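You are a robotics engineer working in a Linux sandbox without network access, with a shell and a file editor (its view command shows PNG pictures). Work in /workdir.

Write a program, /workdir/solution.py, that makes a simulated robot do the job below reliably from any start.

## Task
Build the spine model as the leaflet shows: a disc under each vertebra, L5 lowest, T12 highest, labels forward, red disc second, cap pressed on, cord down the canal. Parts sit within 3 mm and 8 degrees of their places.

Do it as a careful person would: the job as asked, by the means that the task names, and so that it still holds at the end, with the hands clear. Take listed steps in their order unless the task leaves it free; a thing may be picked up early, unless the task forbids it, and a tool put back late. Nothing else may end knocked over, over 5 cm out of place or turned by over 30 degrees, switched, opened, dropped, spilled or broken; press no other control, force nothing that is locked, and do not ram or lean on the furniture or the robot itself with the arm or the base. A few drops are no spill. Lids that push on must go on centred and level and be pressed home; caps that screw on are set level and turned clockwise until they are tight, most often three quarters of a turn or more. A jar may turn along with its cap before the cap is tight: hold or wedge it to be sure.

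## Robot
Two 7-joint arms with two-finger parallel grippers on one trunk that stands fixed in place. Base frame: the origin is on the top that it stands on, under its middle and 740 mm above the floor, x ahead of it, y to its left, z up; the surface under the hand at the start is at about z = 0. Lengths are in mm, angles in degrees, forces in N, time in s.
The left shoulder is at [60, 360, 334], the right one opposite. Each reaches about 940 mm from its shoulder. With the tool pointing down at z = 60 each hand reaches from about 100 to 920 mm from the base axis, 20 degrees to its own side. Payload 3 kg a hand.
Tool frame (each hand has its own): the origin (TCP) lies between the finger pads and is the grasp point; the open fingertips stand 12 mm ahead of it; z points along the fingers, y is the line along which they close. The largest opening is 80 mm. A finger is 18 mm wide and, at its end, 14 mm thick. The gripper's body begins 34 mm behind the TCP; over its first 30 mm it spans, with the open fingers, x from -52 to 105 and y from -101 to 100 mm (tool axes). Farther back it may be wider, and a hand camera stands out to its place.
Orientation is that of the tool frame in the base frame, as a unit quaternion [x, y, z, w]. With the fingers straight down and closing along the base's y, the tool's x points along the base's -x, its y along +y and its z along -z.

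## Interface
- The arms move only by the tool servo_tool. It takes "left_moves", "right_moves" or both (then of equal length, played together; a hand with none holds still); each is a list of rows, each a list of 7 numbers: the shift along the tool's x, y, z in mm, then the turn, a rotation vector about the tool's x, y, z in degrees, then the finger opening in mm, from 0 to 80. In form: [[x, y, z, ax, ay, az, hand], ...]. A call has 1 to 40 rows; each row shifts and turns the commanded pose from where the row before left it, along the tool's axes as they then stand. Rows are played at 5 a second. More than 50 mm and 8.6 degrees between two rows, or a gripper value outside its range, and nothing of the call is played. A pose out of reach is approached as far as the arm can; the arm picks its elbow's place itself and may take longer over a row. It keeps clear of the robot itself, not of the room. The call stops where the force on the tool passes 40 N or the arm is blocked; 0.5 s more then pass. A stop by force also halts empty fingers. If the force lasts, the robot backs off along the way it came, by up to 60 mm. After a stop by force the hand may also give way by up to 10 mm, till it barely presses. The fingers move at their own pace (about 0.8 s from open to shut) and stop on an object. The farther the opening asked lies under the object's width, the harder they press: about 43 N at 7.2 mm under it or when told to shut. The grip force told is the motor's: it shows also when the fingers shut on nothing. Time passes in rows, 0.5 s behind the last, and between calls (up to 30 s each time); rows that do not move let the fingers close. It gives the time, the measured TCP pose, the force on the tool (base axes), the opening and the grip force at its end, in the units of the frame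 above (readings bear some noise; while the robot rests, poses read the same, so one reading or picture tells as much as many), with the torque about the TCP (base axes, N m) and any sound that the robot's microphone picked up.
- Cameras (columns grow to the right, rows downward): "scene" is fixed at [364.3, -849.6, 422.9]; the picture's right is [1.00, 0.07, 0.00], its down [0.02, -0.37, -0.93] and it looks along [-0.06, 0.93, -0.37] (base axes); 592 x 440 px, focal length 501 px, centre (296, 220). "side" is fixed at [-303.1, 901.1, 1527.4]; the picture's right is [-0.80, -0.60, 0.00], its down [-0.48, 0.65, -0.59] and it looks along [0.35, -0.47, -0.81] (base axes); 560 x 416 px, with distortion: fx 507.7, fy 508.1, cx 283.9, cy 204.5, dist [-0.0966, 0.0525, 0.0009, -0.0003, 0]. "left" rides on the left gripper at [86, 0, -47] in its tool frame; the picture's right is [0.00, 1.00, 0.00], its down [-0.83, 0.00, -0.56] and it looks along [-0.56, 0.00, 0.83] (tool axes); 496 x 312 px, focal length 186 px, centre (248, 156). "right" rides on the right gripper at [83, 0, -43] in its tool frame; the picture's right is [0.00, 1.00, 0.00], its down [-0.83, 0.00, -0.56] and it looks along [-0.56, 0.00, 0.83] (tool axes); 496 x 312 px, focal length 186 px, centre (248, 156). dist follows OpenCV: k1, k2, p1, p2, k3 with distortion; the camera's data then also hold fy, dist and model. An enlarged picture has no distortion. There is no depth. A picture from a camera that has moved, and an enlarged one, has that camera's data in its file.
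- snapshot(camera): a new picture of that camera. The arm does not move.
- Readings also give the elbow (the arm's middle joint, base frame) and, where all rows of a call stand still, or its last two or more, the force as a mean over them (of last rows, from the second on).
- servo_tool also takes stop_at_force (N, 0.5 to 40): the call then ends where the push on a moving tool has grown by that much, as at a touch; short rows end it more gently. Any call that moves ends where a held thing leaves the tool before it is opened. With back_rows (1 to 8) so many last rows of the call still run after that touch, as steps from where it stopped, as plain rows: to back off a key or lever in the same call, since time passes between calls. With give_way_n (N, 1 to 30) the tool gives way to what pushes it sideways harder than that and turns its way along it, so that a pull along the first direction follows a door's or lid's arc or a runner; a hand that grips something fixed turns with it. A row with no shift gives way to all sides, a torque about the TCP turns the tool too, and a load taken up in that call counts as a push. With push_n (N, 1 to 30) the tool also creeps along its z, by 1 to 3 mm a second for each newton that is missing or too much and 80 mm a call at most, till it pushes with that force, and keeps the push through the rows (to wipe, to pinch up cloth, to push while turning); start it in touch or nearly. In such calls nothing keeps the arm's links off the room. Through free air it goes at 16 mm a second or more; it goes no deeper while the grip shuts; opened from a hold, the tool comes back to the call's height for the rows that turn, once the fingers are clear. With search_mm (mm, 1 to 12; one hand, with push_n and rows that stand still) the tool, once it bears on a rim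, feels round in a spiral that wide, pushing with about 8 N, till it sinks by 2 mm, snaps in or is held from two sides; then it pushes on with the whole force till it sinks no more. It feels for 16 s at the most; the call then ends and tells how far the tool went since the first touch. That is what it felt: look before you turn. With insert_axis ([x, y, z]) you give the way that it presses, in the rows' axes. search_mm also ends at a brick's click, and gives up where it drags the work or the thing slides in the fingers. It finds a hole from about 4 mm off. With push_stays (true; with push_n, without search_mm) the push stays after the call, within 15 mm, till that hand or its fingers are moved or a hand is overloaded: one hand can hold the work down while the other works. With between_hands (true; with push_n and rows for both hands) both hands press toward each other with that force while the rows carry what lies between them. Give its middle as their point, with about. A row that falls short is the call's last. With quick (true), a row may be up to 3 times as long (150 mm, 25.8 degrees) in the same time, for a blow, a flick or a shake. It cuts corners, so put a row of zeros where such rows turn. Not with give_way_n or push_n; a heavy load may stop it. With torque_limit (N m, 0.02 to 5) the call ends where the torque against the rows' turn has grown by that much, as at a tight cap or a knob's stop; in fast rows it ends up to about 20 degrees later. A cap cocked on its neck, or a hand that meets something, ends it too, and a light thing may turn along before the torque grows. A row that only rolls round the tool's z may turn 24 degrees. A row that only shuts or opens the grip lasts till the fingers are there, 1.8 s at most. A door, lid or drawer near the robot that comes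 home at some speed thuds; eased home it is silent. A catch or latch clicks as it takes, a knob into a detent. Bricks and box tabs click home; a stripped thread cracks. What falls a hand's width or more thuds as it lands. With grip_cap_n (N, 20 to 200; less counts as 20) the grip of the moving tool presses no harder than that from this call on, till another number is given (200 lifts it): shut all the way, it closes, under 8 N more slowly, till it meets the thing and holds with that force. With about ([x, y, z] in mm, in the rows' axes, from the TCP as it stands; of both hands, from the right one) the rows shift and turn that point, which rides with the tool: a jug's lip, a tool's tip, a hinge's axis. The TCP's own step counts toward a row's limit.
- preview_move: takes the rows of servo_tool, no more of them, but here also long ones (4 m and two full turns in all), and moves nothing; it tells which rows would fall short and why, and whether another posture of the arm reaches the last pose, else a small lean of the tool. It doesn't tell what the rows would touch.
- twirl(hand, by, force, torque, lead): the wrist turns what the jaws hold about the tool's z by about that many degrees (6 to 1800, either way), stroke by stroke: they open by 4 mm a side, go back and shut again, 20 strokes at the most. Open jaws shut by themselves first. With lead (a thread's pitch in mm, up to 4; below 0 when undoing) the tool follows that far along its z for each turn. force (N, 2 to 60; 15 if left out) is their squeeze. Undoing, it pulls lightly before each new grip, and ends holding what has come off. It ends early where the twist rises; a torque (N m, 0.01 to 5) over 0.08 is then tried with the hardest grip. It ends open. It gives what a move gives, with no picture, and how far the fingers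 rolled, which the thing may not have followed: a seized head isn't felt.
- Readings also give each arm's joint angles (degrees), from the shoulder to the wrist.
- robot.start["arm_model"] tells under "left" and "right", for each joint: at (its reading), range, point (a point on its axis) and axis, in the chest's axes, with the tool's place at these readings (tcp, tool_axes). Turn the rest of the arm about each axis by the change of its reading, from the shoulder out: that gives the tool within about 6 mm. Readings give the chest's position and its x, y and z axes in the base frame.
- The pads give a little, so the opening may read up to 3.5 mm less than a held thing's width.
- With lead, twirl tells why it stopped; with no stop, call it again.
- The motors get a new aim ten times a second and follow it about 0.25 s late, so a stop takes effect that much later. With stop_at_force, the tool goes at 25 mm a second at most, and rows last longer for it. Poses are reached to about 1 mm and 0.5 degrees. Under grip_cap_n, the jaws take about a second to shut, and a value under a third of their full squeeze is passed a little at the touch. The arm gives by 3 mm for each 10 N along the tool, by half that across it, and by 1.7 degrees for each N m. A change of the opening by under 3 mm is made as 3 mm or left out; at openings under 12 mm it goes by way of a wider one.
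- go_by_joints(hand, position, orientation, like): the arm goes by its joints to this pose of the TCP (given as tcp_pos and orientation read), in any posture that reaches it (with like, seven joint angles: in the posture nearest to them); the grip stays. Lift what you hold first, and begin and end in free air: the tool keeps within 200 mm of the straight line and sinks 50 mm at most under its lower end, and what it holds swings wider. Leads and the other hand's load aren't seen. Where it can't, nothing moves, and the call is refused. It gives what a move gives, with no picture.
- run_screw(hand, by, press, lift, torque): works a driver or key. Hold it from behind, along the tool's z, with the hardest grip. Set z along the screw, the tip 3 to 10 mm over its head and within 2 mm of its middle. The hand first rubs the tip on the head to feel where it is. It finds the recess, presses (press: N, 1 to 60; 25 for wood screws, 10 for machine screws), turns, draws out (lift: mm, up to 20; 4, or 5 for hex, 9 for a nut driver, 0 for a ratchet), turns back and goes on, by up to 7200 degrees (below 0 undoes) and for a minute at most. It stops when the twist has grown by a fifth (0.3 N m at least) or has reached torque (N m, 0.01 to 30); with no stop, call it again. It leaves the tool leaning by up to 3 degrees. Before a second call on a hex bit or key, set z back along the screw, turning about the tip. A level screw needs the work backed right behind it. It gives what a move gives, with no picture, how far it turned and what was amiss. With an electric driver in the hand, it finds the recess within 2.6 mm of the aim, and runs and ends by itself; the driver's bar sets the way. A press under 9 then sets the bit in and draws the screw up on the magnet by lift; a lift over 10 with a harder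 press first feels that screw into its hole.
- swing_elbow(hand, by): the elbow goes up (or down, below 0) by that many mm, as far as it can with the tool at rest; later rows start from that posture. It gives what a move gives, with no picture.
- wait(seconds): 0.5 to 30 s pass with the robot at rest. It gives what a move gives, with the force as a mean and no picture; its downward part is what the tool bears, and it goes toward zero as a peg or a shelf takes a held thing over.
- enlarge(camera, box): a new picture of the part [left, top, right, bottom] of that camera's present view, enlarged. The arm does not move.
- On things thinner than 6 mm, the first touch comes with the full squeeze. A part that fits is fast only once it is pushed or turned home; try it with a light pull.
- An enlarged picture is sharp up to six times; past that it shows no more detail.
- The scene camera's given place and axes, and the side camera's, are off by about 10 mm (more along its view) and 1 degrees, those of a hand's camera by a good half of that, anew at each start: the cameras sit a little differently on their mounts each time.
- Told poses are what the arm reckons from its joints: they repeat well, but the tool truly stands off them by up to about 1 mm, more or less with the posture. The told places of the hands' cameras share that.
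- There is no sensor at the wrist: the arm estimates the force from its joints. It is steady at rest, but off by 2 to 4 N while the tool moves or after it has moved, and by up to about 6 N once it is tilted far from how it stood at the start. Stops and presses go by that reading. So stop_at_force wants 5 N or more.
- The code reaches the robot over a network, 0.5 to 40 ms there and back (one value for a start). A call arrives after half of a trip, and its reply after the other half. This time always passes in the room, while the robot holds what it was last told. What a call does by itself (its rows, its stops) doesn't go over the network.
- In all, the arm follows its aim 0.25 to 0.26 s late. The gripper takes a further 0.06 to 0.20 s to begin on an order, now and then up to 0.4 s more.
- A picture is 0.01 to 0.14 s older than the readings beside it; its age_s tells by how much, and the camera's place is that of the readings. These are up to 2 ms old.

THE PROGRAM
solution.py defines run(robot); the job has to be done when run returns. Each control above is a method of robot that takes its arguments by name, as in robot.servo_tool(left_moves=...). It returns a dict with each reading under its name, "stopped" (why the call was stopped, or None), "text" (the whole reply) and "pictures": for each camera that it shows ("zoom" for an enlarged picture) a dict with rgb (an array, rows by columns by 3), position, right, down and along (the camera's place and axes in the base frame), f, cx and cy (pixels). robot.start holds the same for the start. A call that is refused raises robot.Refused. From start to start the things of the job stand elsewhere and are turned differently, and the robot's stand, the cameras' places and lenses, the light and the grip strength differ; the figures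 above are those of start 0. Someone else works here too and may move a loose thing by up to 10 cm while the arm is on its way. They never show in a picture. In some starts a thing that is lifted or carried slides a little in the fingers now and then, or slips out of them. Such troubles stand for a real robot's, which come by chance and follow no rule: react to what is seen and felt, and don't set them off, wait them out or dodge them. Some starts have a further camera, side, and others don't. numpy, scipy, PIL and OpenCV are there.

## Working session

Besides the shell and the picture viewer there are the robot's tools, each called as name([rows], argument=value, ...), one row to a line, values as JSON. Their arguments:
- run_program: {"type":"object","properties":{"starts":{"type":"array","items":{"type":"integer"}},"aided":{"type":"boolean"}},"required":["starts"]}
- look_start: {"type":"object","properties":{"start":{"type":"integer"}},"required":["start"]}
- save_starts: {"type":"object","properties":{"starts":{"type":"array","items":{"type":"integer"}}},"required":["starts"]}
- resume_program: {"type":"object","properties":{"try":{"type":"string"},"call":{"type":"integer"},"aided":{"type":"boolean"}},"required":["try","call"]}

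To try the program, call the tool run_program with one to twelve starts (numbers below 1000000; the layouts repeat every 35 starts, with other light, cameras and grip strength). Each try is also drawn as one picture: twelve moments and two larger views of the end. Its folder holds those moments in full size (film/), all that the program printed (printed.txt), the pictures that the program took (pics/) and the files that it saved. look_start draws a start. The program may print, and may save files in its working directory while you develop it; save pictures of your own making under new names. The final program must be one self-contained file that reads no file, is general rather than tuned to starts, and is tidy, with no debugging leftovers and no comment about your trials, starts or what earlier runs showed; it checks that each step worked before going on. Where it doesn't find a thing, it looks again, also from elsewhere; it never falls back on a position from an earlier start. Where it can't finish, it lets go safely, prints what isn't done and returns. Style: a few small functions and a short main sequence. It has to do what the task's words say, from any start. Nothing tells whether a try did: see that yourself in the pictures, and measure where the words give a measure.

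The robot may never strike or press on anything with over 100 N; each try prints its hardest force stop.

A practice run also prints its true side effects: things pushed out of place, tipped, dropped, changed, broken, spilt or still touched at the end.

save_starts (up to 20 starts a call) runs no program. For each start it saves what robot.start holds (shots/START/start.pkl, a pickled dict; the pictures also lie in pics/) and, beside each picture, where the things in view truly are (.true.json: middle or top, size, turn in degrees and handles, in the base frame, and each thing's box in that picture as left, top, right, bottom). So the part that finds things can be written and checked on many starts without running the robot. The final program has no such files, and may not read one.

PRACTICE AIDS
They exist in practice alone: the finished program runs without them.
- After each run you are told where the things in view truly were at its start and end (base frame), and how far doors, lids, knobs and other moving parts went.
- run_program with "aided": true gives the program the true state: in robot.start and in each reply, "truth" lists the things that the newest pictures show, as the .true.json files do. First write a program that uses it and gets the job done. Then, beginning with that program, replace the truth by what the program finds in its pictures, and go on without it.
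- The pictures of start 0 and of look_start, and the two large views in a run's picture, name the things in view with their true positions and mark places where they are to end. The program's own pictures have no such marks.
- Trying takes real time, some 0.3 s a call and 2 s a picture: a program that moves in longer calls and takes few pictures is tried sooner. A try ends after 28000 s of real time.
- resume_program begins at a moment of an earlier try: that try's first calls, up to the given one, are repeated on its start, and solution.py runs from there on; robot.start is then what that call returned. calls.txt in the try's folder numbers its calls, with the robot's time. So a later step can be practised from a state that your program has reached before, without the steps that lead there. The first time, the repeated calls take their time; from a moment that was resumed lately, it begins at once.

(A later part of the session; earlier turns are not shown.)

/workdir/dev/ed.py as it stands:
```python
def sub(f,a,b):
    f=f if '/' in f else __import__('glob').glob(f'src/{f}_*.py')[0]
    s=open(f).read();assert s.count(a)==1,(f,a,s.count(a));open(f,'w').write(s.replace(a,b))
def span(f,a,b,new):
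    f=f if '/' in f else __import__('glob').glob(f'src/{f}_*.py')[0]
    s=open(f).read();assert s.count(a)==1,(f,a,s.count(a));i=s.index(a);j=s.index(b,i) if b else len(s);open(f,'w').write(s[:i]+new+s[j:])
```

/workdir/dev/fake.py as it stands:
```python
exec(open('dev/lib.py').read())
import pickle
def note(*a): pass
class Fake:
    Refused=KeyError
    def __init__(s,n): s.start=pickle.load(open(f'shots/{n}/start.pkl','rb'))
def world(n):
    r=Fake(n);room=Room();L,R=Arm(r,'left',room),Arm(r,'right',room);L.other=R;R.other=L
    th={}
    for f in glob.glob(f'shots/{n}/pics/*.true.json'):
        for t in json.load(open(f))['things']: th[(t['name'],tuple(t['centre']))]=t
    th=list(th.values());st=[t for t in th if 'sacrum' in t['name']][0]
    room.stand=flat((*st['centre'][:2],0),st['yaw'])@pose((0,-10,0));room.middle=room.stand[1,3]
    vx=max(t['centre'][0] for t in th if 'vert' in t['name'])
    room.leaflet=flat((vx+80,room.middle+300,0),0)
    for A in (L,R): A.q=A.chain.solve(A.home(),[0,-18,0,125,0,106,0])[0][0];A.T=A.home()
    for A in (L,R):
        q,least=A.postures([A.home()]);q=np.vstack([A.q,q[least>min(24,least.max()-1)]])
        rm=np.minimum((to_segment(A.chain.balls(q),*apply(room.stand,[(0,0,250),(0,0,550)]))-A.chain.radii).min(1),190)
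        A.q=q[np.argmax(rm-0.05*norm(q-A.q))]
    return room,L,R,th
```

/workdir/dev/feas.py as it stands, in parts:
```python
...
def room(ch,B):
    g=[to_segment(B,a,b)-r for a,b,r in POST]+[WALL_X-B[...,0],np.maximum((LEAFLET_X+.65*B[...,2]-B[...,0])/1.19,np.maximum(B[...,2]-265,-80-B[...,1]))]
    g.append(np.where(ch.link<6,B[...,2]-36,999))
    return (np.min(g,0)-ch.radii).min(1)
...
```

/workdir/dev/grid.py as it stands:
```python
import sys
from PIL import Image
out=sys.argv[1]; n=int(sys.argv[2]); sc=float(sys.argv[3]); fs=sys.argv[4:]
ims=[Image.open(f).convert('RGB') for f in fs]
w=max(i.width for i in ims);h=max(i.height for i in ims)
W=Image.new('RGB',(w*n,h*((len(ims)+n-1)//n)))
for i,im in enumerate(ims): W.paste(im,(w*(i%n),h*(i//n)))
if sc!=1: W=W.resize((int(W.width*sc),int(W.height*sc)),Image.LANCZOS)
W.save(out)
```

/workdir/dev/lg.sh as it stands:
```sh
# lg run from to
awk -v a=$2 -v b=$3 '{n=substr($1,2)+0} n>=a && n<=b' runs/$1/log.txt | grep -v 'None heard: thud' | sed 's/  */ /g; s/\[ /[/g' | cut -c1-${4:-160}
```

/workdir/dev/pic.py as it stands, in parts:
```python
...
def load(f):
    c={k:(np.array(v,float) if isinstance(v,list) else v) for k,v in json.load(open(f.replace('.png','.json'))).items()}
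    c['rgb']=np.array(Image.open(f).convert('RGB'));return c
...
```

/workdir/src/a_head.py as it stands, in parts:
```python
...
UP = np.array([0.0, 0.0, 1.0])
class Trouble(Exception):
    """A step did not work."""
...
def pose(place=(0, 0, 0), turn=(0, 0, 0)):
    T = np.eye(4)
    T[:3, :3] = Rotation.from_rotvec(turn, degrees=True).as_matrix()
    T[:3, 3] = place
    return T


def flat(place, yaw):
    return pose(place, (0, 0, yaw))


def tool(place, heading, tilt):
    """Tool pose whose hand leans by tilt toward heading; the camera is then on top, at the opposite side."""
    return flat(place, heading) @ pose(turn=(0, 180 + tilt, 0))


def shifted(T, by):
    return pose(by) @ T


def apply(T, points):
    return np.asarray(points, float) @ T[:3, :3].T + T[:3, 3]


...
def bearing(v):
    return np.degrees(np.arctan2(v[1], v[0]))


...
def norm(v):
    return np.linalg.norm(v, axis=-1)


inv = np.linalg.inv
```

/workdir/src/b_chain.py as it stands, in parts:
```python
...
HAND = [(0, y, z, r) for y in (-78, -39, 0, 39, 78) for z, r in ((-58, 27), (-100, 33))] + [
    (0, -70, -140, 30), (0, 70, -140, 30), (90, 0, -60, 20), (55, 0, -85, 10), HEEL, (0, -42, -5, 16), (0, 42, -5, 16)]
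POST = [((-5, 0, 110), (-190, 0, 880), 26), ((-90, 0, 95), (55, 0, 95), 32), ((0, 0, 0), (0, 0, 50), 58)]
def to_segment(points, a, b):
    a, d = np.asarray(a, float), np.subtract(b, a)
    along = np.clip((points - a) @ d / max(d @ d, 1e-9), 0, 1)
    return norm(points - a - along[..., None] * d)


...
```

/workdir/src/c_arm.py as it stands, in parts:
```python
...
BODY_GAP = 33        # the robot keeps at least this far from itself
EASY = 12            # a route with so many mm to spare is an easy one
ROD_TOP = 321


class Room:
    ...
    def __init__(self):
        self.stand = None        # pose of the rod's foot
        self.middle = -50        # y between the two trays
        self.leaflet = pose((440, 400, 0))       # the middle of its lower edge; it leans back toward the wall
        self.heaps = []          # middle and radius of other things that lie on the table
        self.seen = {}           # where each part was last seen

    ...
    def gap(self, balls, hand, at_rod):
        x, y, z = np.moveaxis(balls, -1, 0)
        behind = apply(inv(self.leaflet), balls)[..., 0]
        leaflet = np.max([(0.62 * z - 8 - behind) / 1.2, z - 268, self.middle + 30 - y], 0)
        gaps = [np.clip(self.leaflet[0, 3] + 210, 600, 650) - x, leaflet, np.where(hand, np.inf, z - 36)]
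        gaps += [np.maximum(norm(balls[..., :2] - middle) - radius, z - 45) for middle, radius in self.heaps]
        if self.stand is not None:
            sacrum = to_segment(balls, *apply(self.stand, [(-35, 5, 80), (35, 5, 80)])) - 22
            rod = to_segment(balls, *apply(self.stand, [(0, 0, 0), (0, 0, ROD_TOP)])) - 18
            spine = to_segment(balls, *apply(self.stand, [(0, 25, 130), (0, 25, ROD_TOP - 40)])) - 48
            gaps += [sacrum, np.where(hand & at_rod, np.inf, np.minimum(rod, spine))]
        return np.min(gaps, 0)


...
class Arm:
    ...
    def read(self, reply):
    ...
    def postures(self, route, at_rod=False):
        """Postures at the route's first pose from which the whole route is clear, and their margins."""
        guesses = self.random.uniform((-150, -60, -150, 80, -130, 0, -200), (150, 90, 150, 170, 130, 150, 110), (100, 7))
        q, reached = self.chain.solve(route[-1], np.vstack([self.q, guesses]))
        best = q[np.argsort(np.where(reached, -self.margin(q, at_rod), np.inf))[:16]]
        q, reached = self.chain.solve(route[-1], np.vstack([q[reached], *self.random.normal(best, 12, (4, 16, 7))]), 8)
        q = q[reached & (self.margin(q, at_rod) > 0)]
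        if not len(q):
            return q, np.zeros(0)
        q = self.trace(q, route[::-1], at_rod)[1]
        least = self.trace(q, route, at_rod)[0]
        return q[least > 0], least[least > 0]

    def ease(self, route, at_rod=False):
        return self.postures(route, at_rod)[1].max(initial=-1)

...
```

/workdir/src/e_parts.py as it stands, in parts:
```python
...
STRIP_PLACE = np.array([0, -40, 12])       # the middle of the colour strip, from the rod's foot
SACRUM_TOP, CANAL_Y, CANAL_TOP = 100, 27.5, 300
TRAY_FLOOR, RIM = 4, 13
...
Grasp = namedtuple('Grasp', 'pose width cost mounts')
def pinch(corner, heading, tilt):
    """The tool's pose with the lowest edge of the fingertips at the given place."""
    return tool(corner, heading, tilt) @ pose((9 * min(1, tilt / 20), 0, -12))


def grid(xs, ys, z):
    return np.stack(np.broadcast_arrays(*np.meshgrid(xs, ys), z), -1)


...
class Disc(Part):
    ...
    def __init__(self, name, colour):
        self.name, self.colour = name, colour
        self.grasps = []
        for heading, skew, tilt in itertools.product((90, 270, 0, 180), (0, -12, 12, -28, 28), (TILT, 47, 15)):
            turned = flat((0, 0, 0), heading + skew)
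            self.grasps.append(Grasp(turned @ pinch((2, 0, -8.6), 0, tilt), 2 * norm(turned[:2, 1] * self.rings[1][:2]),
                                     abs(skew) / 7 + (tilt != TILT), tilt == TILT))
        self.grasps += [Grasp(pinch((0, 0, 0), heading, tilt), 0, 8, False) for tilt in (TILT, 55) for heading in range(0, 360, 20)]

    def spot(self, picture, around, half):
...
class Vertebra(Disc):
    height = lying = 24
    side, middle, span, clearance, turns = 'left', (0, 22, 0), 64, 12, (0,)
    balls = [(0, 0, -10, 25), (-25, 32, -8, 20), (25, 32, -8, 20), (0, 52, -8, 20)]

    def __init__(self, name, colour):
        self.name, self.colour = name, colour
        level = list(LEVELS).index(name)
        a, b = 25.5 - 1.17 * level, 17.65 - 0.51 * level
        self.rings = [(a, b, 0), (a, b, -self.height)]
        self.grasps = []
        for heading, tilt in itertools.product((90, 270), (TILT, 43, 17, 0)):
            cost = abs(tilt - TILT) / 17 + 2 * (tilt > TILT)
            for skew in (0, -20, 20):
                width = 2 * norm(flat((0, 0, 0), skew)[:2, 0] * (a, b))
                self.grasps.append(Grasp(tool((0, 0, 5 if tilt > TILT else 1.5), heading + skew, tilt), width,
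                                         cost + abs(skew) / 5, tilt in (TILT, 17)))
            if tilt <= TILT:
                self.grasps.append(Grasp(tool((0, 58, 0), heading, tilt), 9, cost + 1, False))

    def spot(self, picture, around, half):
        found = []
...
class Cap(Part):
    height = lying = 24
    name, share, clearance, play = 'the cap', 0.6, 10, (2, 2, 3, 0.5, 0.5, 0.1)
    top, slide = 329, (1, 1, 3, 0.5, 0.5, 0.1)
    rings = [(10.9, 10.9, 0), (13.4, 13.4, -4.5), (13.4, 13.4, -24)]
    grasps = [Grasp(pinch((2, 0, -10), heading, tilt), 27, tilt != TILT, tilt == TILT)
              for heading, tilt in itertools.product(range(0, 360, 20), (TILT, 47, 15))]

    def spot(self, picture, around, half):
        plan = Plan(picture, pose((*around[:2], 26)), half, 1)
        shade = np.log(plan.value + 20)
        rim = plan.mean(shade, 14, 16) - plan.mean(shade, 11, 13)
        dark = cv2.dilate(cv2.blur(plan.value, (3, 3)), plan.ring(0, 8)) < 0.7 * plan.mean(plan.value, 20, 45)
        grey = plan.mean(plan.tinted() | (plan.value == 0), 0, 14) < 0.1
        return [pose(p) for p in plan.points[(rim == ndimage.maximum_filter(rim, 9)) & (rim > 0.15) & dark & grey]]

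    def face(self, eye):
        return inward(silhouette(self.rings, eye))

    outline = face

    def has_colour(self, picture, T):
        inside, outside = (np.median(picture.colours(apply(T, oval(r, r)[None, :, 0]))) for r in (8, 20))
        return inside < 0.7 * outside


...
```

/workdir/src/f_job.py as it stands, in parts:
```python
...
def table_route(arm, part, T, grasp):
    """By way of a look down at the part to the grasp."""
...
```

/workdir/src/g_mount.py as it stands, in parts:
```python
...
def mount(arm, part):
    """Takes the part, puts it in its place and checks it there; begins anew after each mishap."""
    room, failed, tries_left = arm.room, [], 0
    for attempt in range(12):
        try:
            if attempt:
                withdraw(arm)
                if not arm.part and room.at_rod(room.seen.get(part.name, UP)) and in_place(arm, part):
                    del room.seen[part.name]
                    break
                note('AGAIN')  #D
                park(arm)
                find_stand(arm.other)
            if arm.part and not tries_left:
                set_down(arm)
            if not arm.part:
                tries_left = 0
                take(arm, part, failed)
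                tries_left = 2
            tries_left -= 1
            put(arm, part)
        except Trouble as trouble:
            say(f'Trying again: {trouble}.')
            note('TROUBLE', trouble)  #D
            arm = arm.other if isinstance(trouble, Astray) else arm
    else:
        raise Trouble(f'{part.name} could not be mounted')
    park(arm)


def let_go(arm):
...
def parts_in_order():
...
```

```bash
cd /workdir && grep -h -B3 -A1 'slipped' runs/02[0-6]_*/log.txt | sed 's/  */ /g; s/\[ /[/g' | cut -c1-170 | head -90; ls runs/026_start19 runs/026_start19/film
```

```text
[339 350s] load [0.25 0.39 -0.38] [-0.59 -0.77 -0.47] 0.26 44.2 TRUE[-0.6 0. -6.5] yaw0 tilt2
[343 353s] lined up [0.26 0.05 5.05] [0.13 0.09 0.12]
[344 355s] ! servo_tool stopped in row 6 (right hand): the held thing left the tool; the commanded pose is now the measured one
[344 355s] TROUBLE a blue disc slipped out of the fingers
[350 361s] == L3
--
[528 631s] ! servo_tool stopped in row 5 (left hand): the force on the tool changed by as much as was asked; the commanded pose now lies on the row's line, as far along a
[528 631s] landed [-0.08 -0.37 2.77] [-1. -0.9 0.2]
[529 646s] ! servo_tool stopped in row 2 (left hand): the held thing left the tool; the commanded pose is now the measured one the left tool went since the first touch: [
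[529 646s] TROUBLE L1 slipped out of the fingers
[533 649s] seat [0.18 -0.38 -7.89] 0.29 False
--
[243 253s] grip 48.2 48.66 [0.02 0.67 0.05] margin [25.8]
[244 254s] way 10 13.29 15.3 168.47
[245 257s] ! go_by_joints stopped (left hand): the held thing left the tool; the commanded pose is now the measured one
[245 257s] TROUBLE L4 slipped out of the fingers
[248 262s] way 7 31.54 77.55 36.01
--
[121 118s] pick [328.49 361.59 28.04] [-0.52 -0.4 ] -87.46 0.84 TRUE[-1.3 -0.8 0.7] yaw0 tilt0
[123 124s] grip 51.1 51.0 [-0.29 0.31 -0.71] margin [32.39]
[125 126s] ! servo_tool stopped in row 1 (left hand): the held thing left the tool; the commanded pose is now the measured one
[125 126s] TROUBLE L5 slipped out of the fingers
[125 126s] AGAIN
--
[117 733s] TROUBLE the stand is no longer where it was
[118 735s] AGAIN
[119 736s] ! servo_tool stopped in row 6 (right hand): the held thing left the tool; the commanded pose is now the measured one heard: thud
[119 736s] TROUBLE a blue disc slipped out of the fingers
[119 736s] AGAIN
--
[395 434s] grasp a blue disc [227.57 -344.84 14.04] 60.37 (9.5, 27.0, 1.0) 2.5 y-1 h-62 t34
[397 436s] pick [227.46 -344.99 13.67] [-0.29 -0.45] 60.41 0.93 TRUE[-0.3 0.4 0.3] yaw-0 tilt0
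[399 446s] grip 42.0 43.47 [-0.41 0.03 -0.1 ] margin [15.73]
[400 448s] TROUBLE a blue disc slipped out of the fingers
[401 448s] AGAIN
--
[650 775s] grip 38.8 39.3 [-0.32 -0.23 -0.03] margin [20.04]
[651 776s] way 7 21.47 48.56 78.46
[652 778s] ! go_by_joints stopped (left hand): the held thing left the tool; the commanded pose is now the measured one
[652 778s] TROUBLE T12 slipped out of the fingers
[652 778s] AGAIN
--
[424 478s] grip 44.4 46.0 [0.27 0.05 0.11] margin [44.41]
[425 479s] way 7 19.52 44.22 117.76
[427 483s] ! go_by_joints stopped (right hand): the held thing left the tool; the commanded pose is now the measured one heard: thud
[427 483s] TROUBLE a blue disc slipped out of the fingers
[427 483s] AGAIN
--
[225 245s] pick [255.64 417.47 27.98] [-1.38 -0.07] -11.03 0.92 TRUE[0.4 -0.2 1.1] yaw-1 tilt0
[227 250s] grip 48.6 48.66 [0.46 -1.27 0.4 ] margin [23.7]
[228 251s] ! servo_tool stopped in row 4 (left hand): the held thing left the tool; the commanded pose is now the measured one
[228 251s] TROUBLE L4 slipped out of the fingers
[228 251s] AGAIN
--
[606 708s] grip 44.8 46.0 [-0.22 -0.1 0.02] margin [41.92]
[607 709s] way 7 19.26 39.49 83.12
[613 718s] ! go_by_joints stopped (right hand): the held thing left the tool; the commanded pose is now the measured one heard: thud
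[613 718s] TROUBLE a blue disc slipped out of the fingers
[613 718s] AGAIN
--
[365 410s] pick [216.2 342.77 29.16] [-3.26 -1.46] -85.57 0.69 TRUE[-0.4 0.9 0.9] yaw1 tilt0
[367 415s] grip 42.6 42.77 [0.2 0.63 0.51] margin [12.64]
[368 416s] ! servo_tool stopped in row 4 (left hand): the held thing left the tool; the commanded pose is now the measured one
[368 416s] TROUBLE L2 slipped out of the fingers
[368 416s] AGAIN
--
[120 124s] grip 51.2 51.0 [-0.07 -0.19 0.34] margin [55.2]
[121 125s] way 7 25.4 49.8 60.88
[127 134s] ! go_by_joints stopped (left hand): the held thing left the tool; the commanded pose is now the measured one heard: thud
[127 134s] TROUBLE L5 slipped out of the fingers
[131 136s] seat [0.43 -0.07 -11.49] 0.26 False
runs/026_start19:
calls.txt
film
film.png
log.txt
pics
printed.txt
rec.pkl
solution.py

runs/026_start19/film:
00_0s.png
01_34s.png
02_83s.png
03_122s.png
04_170s.png
05_248s.png
06_385s.png
07_530s.png
08_656s.png
09_769s.png
10_951s.png
11_1102s.png
```

```bash
cd /workdir && sed -n 596,616p runs/026_start19/calls.txt | cut -c1-220; echo; sed -n 112,130p runs/026_start22/calls.txt | cut -c1-220
```

```text
596 696.4 s go_by_joints
597 697.9 s go_by_joints
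598 699.3 s go_by_joints
599 700.1 s servo_tool
600 700.1 s enlarge
601 702.3 s servo_tool
602 702.3 s enlarge
603 706.1 s servo_tool
604 707.5 s servo_tool
605 708.9 s servo_tool
606 711.4 s go_by_joints
607 712.7 s go_by_joints
608 713.8 s go_by_joints
609 714.9 s go_by_joints
610 716.1 s go_by_joints
611 717.5 s go_by_joints
612 720.6 s servo_tool
613 721.4 s servo_tool
614 725.0 s servo_tool
615 725.0 s enlarge
616 726.8 s servo_tool

112 112.5 s enlarge
113 112.5 s snapshot
114 115.6 s servo_tool
115 116.3 s servo_tool
116 116.3 s enlarge
117 118.4 s servo_tool
118 118.4 s enlarge
119 122.2 s servo_tool
120 123.8 s servo_tool
121 125.2 s servo_tool
122 127.5 s go_by_joints
123 128.6 s go_by_joints
124 129.7 s go_by_joints
125 131.3 s go_by_joints
126 132.4 s go_by_joints
127 133.9 s go_by_joints
128 134.7 s servo_tool
129 135.7 s servo_tool
130 136.4 s servo_tool
```

```bash
cd /workdir && sh dev/lg.sh 026_start19 605 700 | head -30; echo; sh dev/lg.sh 026_start22 120 230 | head -30; cat dev/pp.py; ls runs/026_start22/pics | sed -n 60,100p | tr '\n' ' '
```

```text
[606 708s] grip 44.8 46.0 [-0.22 -0.1 0.02] margin [41.92]
[607 709s] way 7 19.26 39.49 83.12
[613 718s] ! go_by_joints stopped (right hand): the held thing left the tool; the commanded pose is now the measured one heard: thud
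[613 718s] TROUBLE a blue disc slipped out of the fingers
[613 718s] AGAIN
[619 727s] stand [313.72 32.38] 0.79
[626 732s] TROUBLE the right arm does not reach a blue disc
[626 732s] AGAIN
[632 744s] stand [314.32 32.52] 0.74
[639 749s] grasp a blue disc [249.92 10.64 13.98] 49.57 (-11.3, 88.0, 0.0) 8.0 y-2 h-160 t55
[639 749s] way 29 5.46 26.93 62.28
[645 762s] swung left 3.75 3.75 82 [-74. -34. 150. 125. -15. 72. -26.]
[647 763s] grasp a blue disc [251.17 19.64 14.2 ] 50.69 (-13.3, 88.0, 0.0) 6.5 y-2 h-160 t55
[649 769s] ! servo_tool stopped in row 9 (left hand): the force on the tool changed by as much as was asked; the commanded pose now lies on the row's line, as f
[649 769s] drag [-0.42 0.46 9.75] [0.4 -0.5 1.1] [-23.18 -6.21 0. ]
[649 769s] TROUBLE the fingers did not get down to a blue disc
[650 771s] AGAIN
[650 771s] way 7 10.8 1.41 82.48
[657 781s] swung left 27.79 27.79 127 [-87. -42. 60. 124. 14. 108. -42.]
[658 782s] way 7 27.79 27.67 5.96
[662 785s] park left 138.67 190.0 [-71.6 -29.3 51.8 124.5 6.7 105.4 -30.1]
[666 790s] stand [314.31 34.46] -0.28
[673 796s] grasp a blue disc [248.7 14.11 13.97] 48.5 (-22.5, 88.0, 0.0) 17.0 y-2 h-160 t55
[673 796s] way 29 1.9 28.29 82.89
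[681 812s] swung left 0.7 1.51 82 [-70. -34. 146. 126. -13. 71. -29.]
[683 812s] TROUBLE a blue disc is no longer where it was
[684 813s] AGAIN
[684 813s] way 7 6.45 4.94 118.47
[690 822s] swung left 27.22 27.79 119 [-78. -34. 56. 124. 10. 106. -34.]
[691 824s] way 7 27.48 27.16 3.45

[120 124s] grip 51.2 51.0 [-0.07 -0.19 0.34] margin [55.2]
[121 125s] way 7 25.4 49.8 60.88
[127 134s] ! go_by_joints stopped (left hand): the held thing left the tool; the commanded pose is now the measured one heard: thud
[127 134s] TROUBLE L5 slipped out of the fingers
[131 136s] seat [0.43 -0.07 -11.49] 0.26 False
[134 138s] seat [-0.71 0.4 10.26] 0.27 False
[137 140s] seat [-0.05 -0.15 -5.97] 0.22 False
[140 142s] seat [-0.37 0.17 -2.03] 0.21 False
[140 142s] AGAIN
[146 152s] stand [309.76 74.23] 90.08
[165 162s] TROUBLE the left arm does not reach L5
[165 162s] AGAIN
[171 168s] stand [309.82 73.98] 89.75
[179 175s] TROUBLE the right arm does not reach L5
[179 175s] AGAIN
[185 184s] stand [309.56 74.15] 90.09
[193 189s] TROUBLE the left arm does not reach L5
[193 189s] AGAIN
[199 197s] stand [309.48 73.91] 90.55
[207 203s] TROUBLE the right arm does not reach L5
[207 203s] AGAIN
[213 212s] stand [309.62 73.26] 90.1
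"""pp.py cols scale run:call ... : the last picture up to that call"""
import sys,glob,os
sys.path.insert(0,'dev')
def picfile(run,call):
    n=[int(l.split()[0]) for l in open(f'runs/{run}/calls.txt') if 'enlarge' in l or 'snapshot' in l]
    fs=sorted([f for f in glob.glob(f'runs/{run}/pics/*.png') if '/000_' not in f],key=lambda f:int(os.path.basename(f).split('_')[0]))
    assert len(n)==len(fs),(len(n),len(fs))
    return fs[max(k for k,c in enumerate(n) if c<=call)]
if __name__=='__main__':
    fs=[]
    for a in sys.argv[3:]:
        r,cs=a.split(':');r=r.replace('_','_start');fs+=[picfile(r,int(c)) for c in cs.split(',')]
    os.system('rm -f pics/a.png; python3 dev/grid.py pics/a.png '+' '.join(sys.argv[1:3]+fs))
067_zoom.png 069_zoom.json 069_zoom.png 071_zoom.json 071_zoom.png 073_zoom.json 073_zoom.png 076_zoom.json 076_zoom.png 078_zoom.json 078_zoom.png 080_zoom.json 080_zoom.png 086_zoom.json 086_zoom.png 087_zoom.json 087_zoom.png 088_right.json 088_right.png 092_zoom.json 092_zoom.png 094_zoom.json 094_zoom.png 103_zoom.json 103_zoom.png 105_zoom.json 105_zoom.png 106_zoom.json 106_zoom.png 108_zoom.json 108_zoom.png 122_zoom.json 122_zoom.png 128_zoom.json 128_zoom.png 129_zoom.json 129_zoom.png 130_left.json 130_left.png 134_zoom.json 134_zoom.png 
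```

```bash
cd /workdir && python3 dev/pp.py 2 1.3 026_19:619,647 026_22:146,165 && ls pics/a.png
```

```text
pics/a.png
```

View /workdir/pics/a.png

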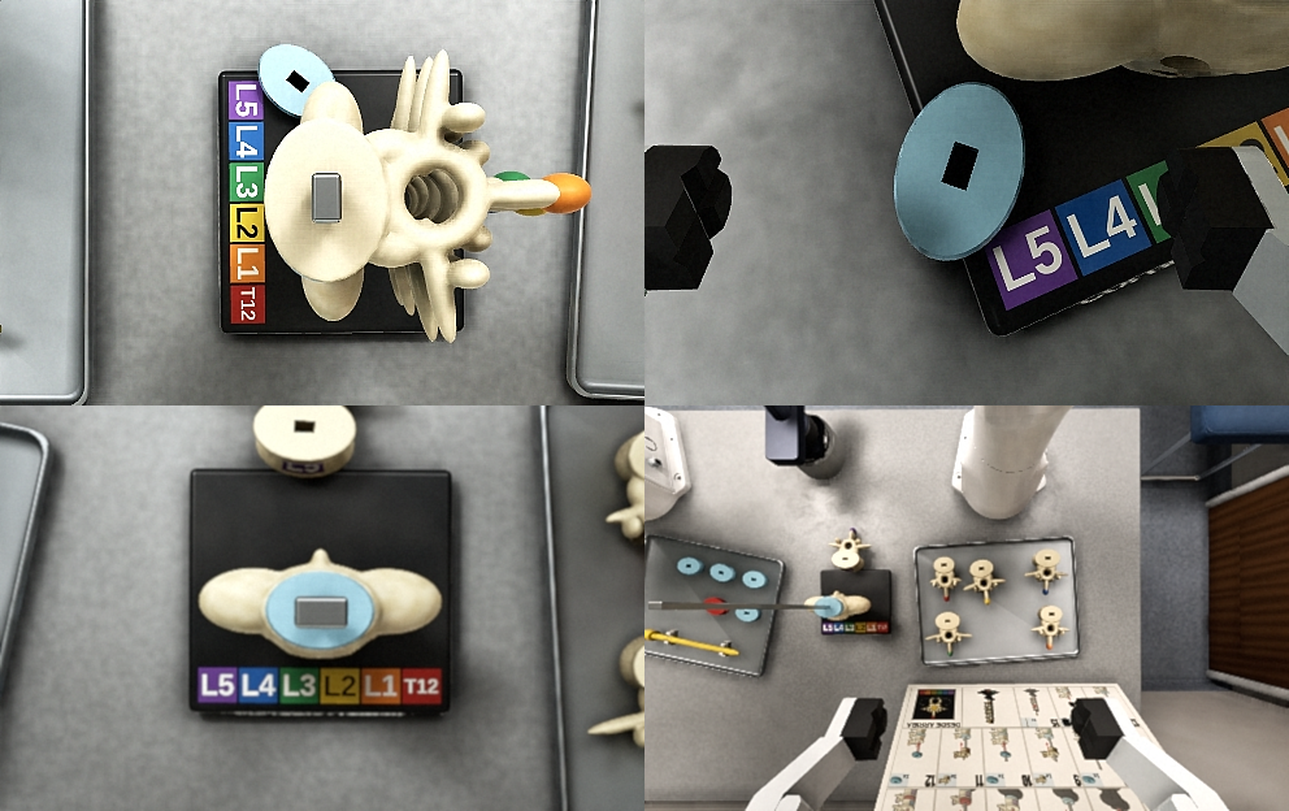

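View /workdir/runs/026_start22/film/11_1102s.png

```text
The path /workdir/runs/026_start22/film/11_1102s.png does not exist. Please provide a valid path.
```

```bash
cd /workdir && cp solution.py dev/last_solution.py && cat > solution.py <<'EOF'
def run(robot):
    s=robot.start
    for k in s:
        if any(w in k for w in ('tcp_pos','grip_','ft_force','stopped','orientation')): print(k,s[k])
EOF
```

```text
(no output)
```

resume_program(try="026_start22", call=127)

```text
start 22: the program ran to its end; ended at 134 s after 0 calls; force stops 0; side effects: none; picture: runs/027_start22/film.png
truly, at the start (base frame, mm): sacrum stand middle [299.0, 74.0, 161.0], turned 90.0 degrees; spinal disc middle [226.0, -256.0, 9.0], turned -93.0 degrees; purple-tipped vertebra middle [355.0, 362.0, 20.0], turned -81.0 degrees; bulging disc middle [306.0, -205.0, 9.0], turned -108.0 degrees; blue-tipped vertebra middle [242.0, 451.0, 20.0], turned -90.0 degrees; spinal disc middle [253.0, -127.0, 9.0], turned -98.0 degrees; green-tipped vertebra middle [362.0, 260.0, 20.0], turned -86.0 degrees; spinal disc middle [292.0, -270.0, 9.0], turned -93.0 degrees; yellow-tipped vertebra middle [248.0, 355.0, 20.0], turned -81.0 degrees; spinal disc middle [240.0, -191.0, 9.0], turned -108.0 degrees; orange-tipped vertebra middle [350.0, 458.0, 20.0], turned -90.0 degrees; spinal disc middle [320.0, -141.0, 9.0], turned -98.0 degrees; red-tipped vertebra middle [255.0, 253.0, 20.0], turned -86.0 degrees; spinal cord rod middle [380.0, -244.0, 18.0], turned 168.0 degrees; end cap middle [231.0, -381.0, 12.0], turned 150.0 degrees; health booklet middle [684.0, -76.0, 388.0], turned -90.0 degrees
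truly, at the end (base frame, mm): sacrum stand middle [299.0, 74.0, 161.0], turned 90.0 degrees; spinal disc middle [226.0, -256.0, 9.0], turned -93.0 degrees; purple-tipped vertebra middle [194.0, 67.0, 21.0], turned 87.0 degrees; bulging disc middle [306.0, -205.0, 9.0], turned -108.0 degrees; blue-tipped vertebra middle [242.0, 451.0, 20.0], turned -90.0 degrees; spinal disc middle [253.0, -127.0, 9.0], turned -98.0 degrees; green-tipped vertebra middle [362.0, 260.0, 20.0], turned -86.0 degrees; spinal disc middle [309.0, 74.0, 105.0], turned -91.0 degrees; yellow-tipped vertebra middle [261.0, 328.0, 20.0], turned -79.0 degrees; spinal disc middle [240.0, -191.0, 9.0], turned -108.0 degrees; orange-tipped vertebra middle [350.0, 458.0, 20.0], turned -90.0 degrees; spinal disc middle [320.0, -141.0, 9.0], turned -98.0 degrees; red-tipped vertebra middle [255.0, 253.0, 20.0], turned -86.0 degrees; spinal cord rod middle [380.0, -244.0, 18.0], turned 168.0 degrees; end cap middle [231.0, -381.0, 12.0], turned 150.0 degrees; health booklet middle [684.0, -76.0, 388.0], turned -90.0 degrees
stopped stopped (left hand): the held thing left the tool; the commanded pose is now the measured one
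left_tcp_pos [259.7, 69.2, 399.5]
left_orientation [0.957, -0.001, 0.291, -0.003]
left_ft_force [0.3, 0.7, -0.1]
left_grip_width 0.0
left_grip_force 0.0
right_tcp_pos [390.1, -339.3, 400.7]
right_orientation [0.0, 0.956, -0.001, -0.292]
right_ft_force [1.7, 2.3, -1.2]
right_grip_width 56.8
right_grip_force 0.0
stopped (left hand) the held thing left the tool; the commanded pose is now the measured one
```

```bash
cd /workdir && cp dev/last_solution.py solution.py && cat dev/lib.py && cat > dev/lay.py <<'EOF'
import glob,json
for n in range(35):
    th={}
    for f in glob.glob(f'shots/{n}/pics/*.true.json'):
        for t in json.load(open(f))['things']: th[(t['name'],tuple(t['centre']))]=t
    st=[t for t in th.values() if 'sacrum' in t['name']][0]
    print(n,[round(v) for v in st['centre'][:2]],round(st['yaw']),end='; ')
print(st)
EOF
python3 dev/lay.py; grep -h leaflet runs/02[0156]*/log.txt | sed 's/  */ /g' | cut -c1-60 | awk '{printf "%s %s %s %s; ", $4,$5,$6,$7}'
```

```text
import sys,json,glob,re; sys.path.insert(0,'dev')
from pic import sheet
def note(*a): print(*a)
exec(''.join(open(f).read() for f in sorted(glob.glob('src/[a-z]_*.py'))))
from PIL import Image
np.set_printoptions(precision=2,suppress=True,linewidth=200)
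def P(f,fix=np.eye(4),white=1):
    d=json.load(open(f[:-4]+'.json'));d['rgb']=np.array(Image.open(f).convert('RGB'))
    return Picture(d,fix,white)
def u8(a): return np.clip(a,0,255).astype(np.uint8)
def fixes(run):
    out={}
    for l in open(f'runs/{run}/log.txt'):
        m=re.search(r'calibrated (\w+) \d+ \[([^\]]*)\]',l)
        if m: v=np.array(m[2].split(),float);out[m[1]]=pose(v[:3],v[3:])
    return out
0 [296, 68] 27; 1 [177, 65] 68; 2 [204, 35] -80; 3 [237, 35] -115; 4 [254, 17] 94; 5 [202, 75] 29; 6 [205, -158] 159; 7 [185, 54] -84; 8 [218, 19] 4; 9 [201, 63] 115; 10 [199, 24] 121; 11 [328, 52] 71; 12 [225, 52] 149; 13 [189, -34] 162; 14 [187, -167] 41; 15 [177, 72] 104; 16 [179, 27] -157; 17 [255, 67] 166; 18 [176, 25] 141; 19 [314, 43] 1; 20 [282, 58] -20; 21 [262, 57] -36; 22 [299, 74] 90; 23 [316, 41] 12; 24 [299, 44] 62; 25 [255, 37] 175; 26 [200, -55] -53; 27 [319, -174] -106; 28 [333, -153] -118; 29 [333, 49] -29; 30 [255, 14] -65; 31 [165, -19] 32; 32 [290, 53] 111; 33 [206, -13] 15; 34 [312, 41] -51; {'name': 'sacrum stand', 'centre': [312.0, 41.0, 161.0], 'size': [140.0, 130.0, 321.0], 'yaw': -51.0, 'tilt': 0, 'foot_top_z': [0.0, 321.0], 'box': [75, 0, 139, 35]}
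[377. 329.42] -4.0 ; [467. 346.02] 0.0 ; [470. 277.95] 0.0 ; [413. 274.41] 4.0 ; [443. 360.7] 4.0 ; [473. 349.92] -4.0 ; [464. 300.97] -2.0 ; [452. 376.] -6.0 ; [377. 329.42] -4.0 ; [464. 370.88] 6.0 ; [467. 277.75] 0.0 ; [434. 121.79] 0.0 ; [491. 372.18] 0.0 ; [428. 339.06] 0.0 ; [464. 381.31] 6.0 ; [476. 360.54] 4.0 ; [461. 349.37] -2.0 [(array([; [455. 239.09] -6.0 [(array([; [479. 133.11] 4.0 [(array([; [464. 166.57] -2.0 [(array([; [455. 342.42] -8.0 [(array([; [461. 307.36] 0.0 [(array([; [398. 327.88] 4.0 [(array([; [473. 356.52] 4.0 [(array([; [458. 336.08] 0.0 [(array([; [383. 324.37] -2.0 [(array([; [434. 346.1] 2.0 [(array([; [476. 357.8] 2.0 [(array([; [464. 380.39] 0.0 [(array([; [398. 337.93] 0.0 [(array([; [452. 336.51] 4.0 [(array([; [464. 306.11] 0.0 [(array([; [443. 273.67] -2.0 [(array([; 
```

```bash
cd /workdir && cat dev/crop.py; ls runs/026_start23/film runs/026_start24/film | tr '\n' ' '; python3 -c "
from PIL import Image
import glob
for r in ('23','24','20'):
    f=sorted(glob.glob(f'runs/026_start{r}/film/*.png'))[-1];print(f,Image.open(f).size)
print(Image.open('runs/026_start23/film.png').size)"
```

```text
import sys
from PIL import Image
ims=[]
for a in sys.argv[1:]:
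    f,_,b=a.partition('@');im=Image.open(f).convert('RGB')
    if b: im=im.crop(tuple(map(int,b.split(','))))
    ims.append(im.resize((int(im.width*440/im.height),440),Image.BICUBIC))
o=Image.new('RGB',(sum(i.width for i in ims),440));x=0
for i in ims: o.paste(i,(x,0));x+=i.width
o.save('pics/a.png')
runs/026_start23/film: 00_0s.png 01_32s.png 02_59s.png 03_95s.png 04_135s.png 05_187s.png 06_233s.png 07_322s.png 08_443s.png 09_583s.png 10_648s.png 11_754s.png  runs/026_start24/film: 00_0s.png 01_37s.png 02_65s.png 03_100s.png 04_144s.png 05_204s.png 06_256s.png 07_359s.png 08_496s.png 09_645s.png 10_716s.png 11_831s.png runs/026_start23/film/11_754s.png (640, 400)
runs/026_start24/film/11_831s.png (640, 400)
runs/026_start20/film/11_755s.png (640, 400)
(1280, 1000)
```

```bash
cd /workdir && rm -f pics/a.png && python3 dev/crop.py runs/026_start23/film.png@0,600,1280,1000
```

```text
(no output)
```

View /workdir/pics/a.png

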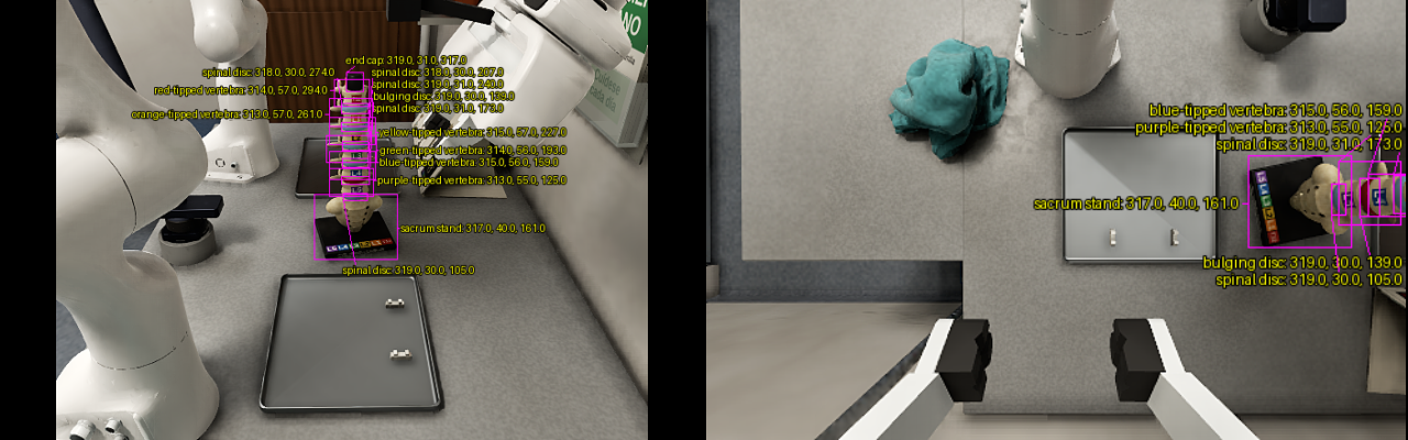

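```bash
cd /workdir && cat > dev/feas6.py <<'EOF'
exec(open('dev/fake.py').read())
import time
n=int(sys.argv[1]);room,L,R,th=world(n);D=parts_in_order()[0];print(n,room.stand[:2,3],bearing(room.stand[:,0]),room.leaflet[0,3])
H=np.array(HAND)
def handgap(T):
    b=apply(T,H[:,:3]);g=room.gap(b,np.ones(len(b),bool),False)
    body=np.min([to_segment(b,a,c)-r for a,c,r in POST],0)-BODY_GAP+8
    return (np.minimum(g,body)-H[:,3]).min()
def ok(route):
    if min(handgap(T) for T in route)<=0: return False
    return any(A.ease(route)>0 for A in (L,R))
t=time.time();s=room.stand[:3,3]
for dx in range(150,-151,-30):
    o=f'{s[0]+dx:4.0f} '
    for dy in range(120,-121,-30):
        p=s+(dx,dy,0);u=apply(inv(room.stand),p);on=abs(u[0])<70 and abs(u[1]-10)<65
        T=flat(p+(22 if on else 10)*UP,20)
        if norm(u[:2])<35: o+='  ## ';continue
        if any(ok(table_route(L,D,T,g)) for g in D.grasps if g.width): o+='  P  ';continue
        c=''
        for name,tilt in (('a',50),('b',25),('c',0),('d',-18)):
            G=[T@tool((0,0,0),h,tilt)@pose((9*np.clip(tilt/20,-1,1),0,-12)) for h in range(0,360,15)]
            G.sort(key=lambda g:-handgap(g))
            c+=name if any(ok([shifted(g,30*UP),g]) for g in G[:12]) else '.'
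        o+=c+' '
    print(o,flush=True)
print(time.time()-t)
EOF
(OMP_NUM_THREADS=1 timeout 560 python3 dev/feas6.py 19 > /tmp/f19 &  OMP_NUM_THREADS=1 timeout 560 python3 dev/feas6.py 1 > /tmp/f1; wait); cat /tmp/f19 /tmp/f1
```

```text
19 [314.17  33.  ] 1.0 448.0
 464 .... .... .... ....   P    P    P    P    P  
 434 .... .... .... ....   P    P    P    P    P  
 404   P    P  .... ...d   P    P    P    P    P  
 374   P    P  .... .... ....   P    P    P    P  
 344   P  a... .... ....   ## ....   P    P    P  
 314   P  .... ....   ##   ##   ##   P    P    P  
 284   P  a... .... ....   ## ....   P    P    P  
 254   P    P  .... .... ....   P    P    P    P  
 224   P    P    P    P  .b.d   P    P    P    P  
 194   P    P    P    P  .bcd   P    P    P    P  
 164   P    P    P    P  ..cd   P    P    P    P  
20.127012491226196
1 [186.27  61.25] 68.00000000000001 438.0
 336   P    P    P    P    P    P    P    P    P  
 306   P    P    P    P    P    P    P    P    P  
 276   P    P    P    P    P    P    P    P    P  
 246   P    P    P    P    P    P    P    P    P  
 216   P    P  .... ....   ## ....   P    P    P  
 186   P    P  ....   ##   ##   ## ....   P    P  
 156   P  a..d .... ....   ## .... ....   P    P  
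 126 ..c. ...d .... .... .... .... .... a...   P  
  96 .... .... .... .... .... .... .... .... .... 
  66 .... ..c. .... .... .... .... .... .... .... 
  36   P  .b.. .... .... .... .... .... .... .... 
51.88952445983887
```

```bash
cd /workdir && cp -r src dev/src_026 && cat > /tmp/e.py <<'EOF'
exec(open('dev/ed.py').read())
sub('c',"""ROD_TOP = 321
""","""ROD_TOP, SACRUM_TOP = 321, 100
VERTEBRA = [(0, 0, -10, 25), (-25, 32, -8, 20), (25, 32, -8, 20), (0, 52, -8, 20)]        # balls that cover one
""")
sub('c',"""        self.middle = -50 ""","""        self.built = 0           # z of the top of the highest mounted vertebra
        self.middle = -50 """)
span('c',"            sacrum = to_segment","        return np.min(gaps, 0)","""            near = apply(inv(self.stand), balls)
            sacrum = to_segment(near, (-35, 5, 80), (35, 5, 80)) - 22
            rod = to_segment(near, (0, 0, 0), (0, 0, ROD_TOP)) - 18
            spine = np.min([norm(near[..., :2] - ball[:2]) - ball[3] for ball in VERTEBRA], 0)
            spine = np.maximum(spine, z - self.built) - np.where(hand, 3, 10) if self.built else rod
            gaps += [sacrum, np.where(hand & at_rod, np.inf, np.minimum(rod, spine))]
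""")
sub('e',"SACRUM_TOP, CANAL_Y, CANAL_TOP = 100, 27.5, 300","CANAL_Y, CANAL_TOP = 27.5, 300")
sub('e',"""    balls = [(0, 0, -10, 25), (-25, 32, -8, 20), (25, 32, -8, 20), (0, 52, -8, 20)]
""","""    balls = VERTEBRA
""")
sub('c',"""        guesses = self.random.uniform(""","""        hand = np.array(HAND)
        if min((self.room.gap(apply(T, hand[:, :3]), True, at_rod) - hand[:, 3]).min() for T in route) < 0:
            return np.zeros((0, 7)), np.zeros(0)
        guesses = self.random.uniform(""")
sub('e',"""def grid(xs""","""DRAGS = [Grasp(pinch((0, 0, 0), heading, tilt), 0, 8 + abs(tilt - TILT) / 30, False)
         for tilt in (TILT, 47, 17, 55, 62, 0) for heading in range(0, 360, 20)]


def grid(xs""")
sub('e',"""        self.grasps += [Grasp(pinch((0, 0, 0), heading, tilt), 0, 8, False) for tilt in (TILT, 55) for heading in range(0, 360, 20)]
""","""        self.grasps += DRAGS
""")
sub('e',"""9, cost + 1, False))
""","""9, cost + 1, False))
        self.grasps += DRAGS
""")
sub('e',"(TILT, 47, 15))]\n","(TILT, 47, 15))] + DRAGS\n")
sub('g',"""        raise Trouble(f'{part.name} could not be mounted')
""","""        raise Trouble(f'{part.name} could not be mounted')
    if isinstance(part, Vertebra):
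        room.built = part.top
""")
EOF
python3 /tmp/e.py; cat dev/recs.py
```

```text
exec(open('dev/lib.py').read())
import pickle,os
def recs(pats,by):
    for pat in pats:
        for d in sorted(glob.glob(f'runs/{pat}')):
            if not os.path.exists(d+'/rec.pkl'): continue
            n=[int(l.split()[0]) for l in open(f'{d}/calls.txt') if 'enlarge' in l or 'snapshot' in l]
            fs=sorted([f for f in glob.glob(f'{d}/pics/*.png') if '/000_' not in f],key=lambda f:int(os.path.basename(f).split('_')[0]))
            files=dict(zip(n,fs));f=open(d+'/rec.pkl','rb')
            while True:
                try: r=pickle.load(f)
                except Exception: break
                if r['by'] in by and r['n'] in files:
                    r['file']=files[r['n']];r['id']=f"{d[5:].replace('start','')}:{r['n']}";yield r
PARTS={p.name:p for p in parts_in_order()}
def pic_of(r): return P(r['file'],r['fix'],r['white'])
def miss(r,part,T):
    key = {'the cap': 'cap', 'the cord': 'cord'}.get(part.name) or (part.colour + '-tip' if isinstance(part, Vertebra) else 'disc')
    mid = (0, 93, 0) if key == 'cord' else (0, 26.5, -8.5) if 'tip' in key else (0, 0, -part.height / 2)
    things = r['truth']; things = things['things'] if isinstance(things, dict) else things
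    t = min([t for t in things if key in t['name']], key=lambda t: norm(t['centre'] - apply(T, mid)))
    H=flat((0,0,0),bearing(r['tool'][:,1])-90)
    return np.append(apply(inv(H),t['centre']-apply(T,mid)),(t['yaw'] - bearing(T[:, 0]) + 90) % 180 - 90)
```

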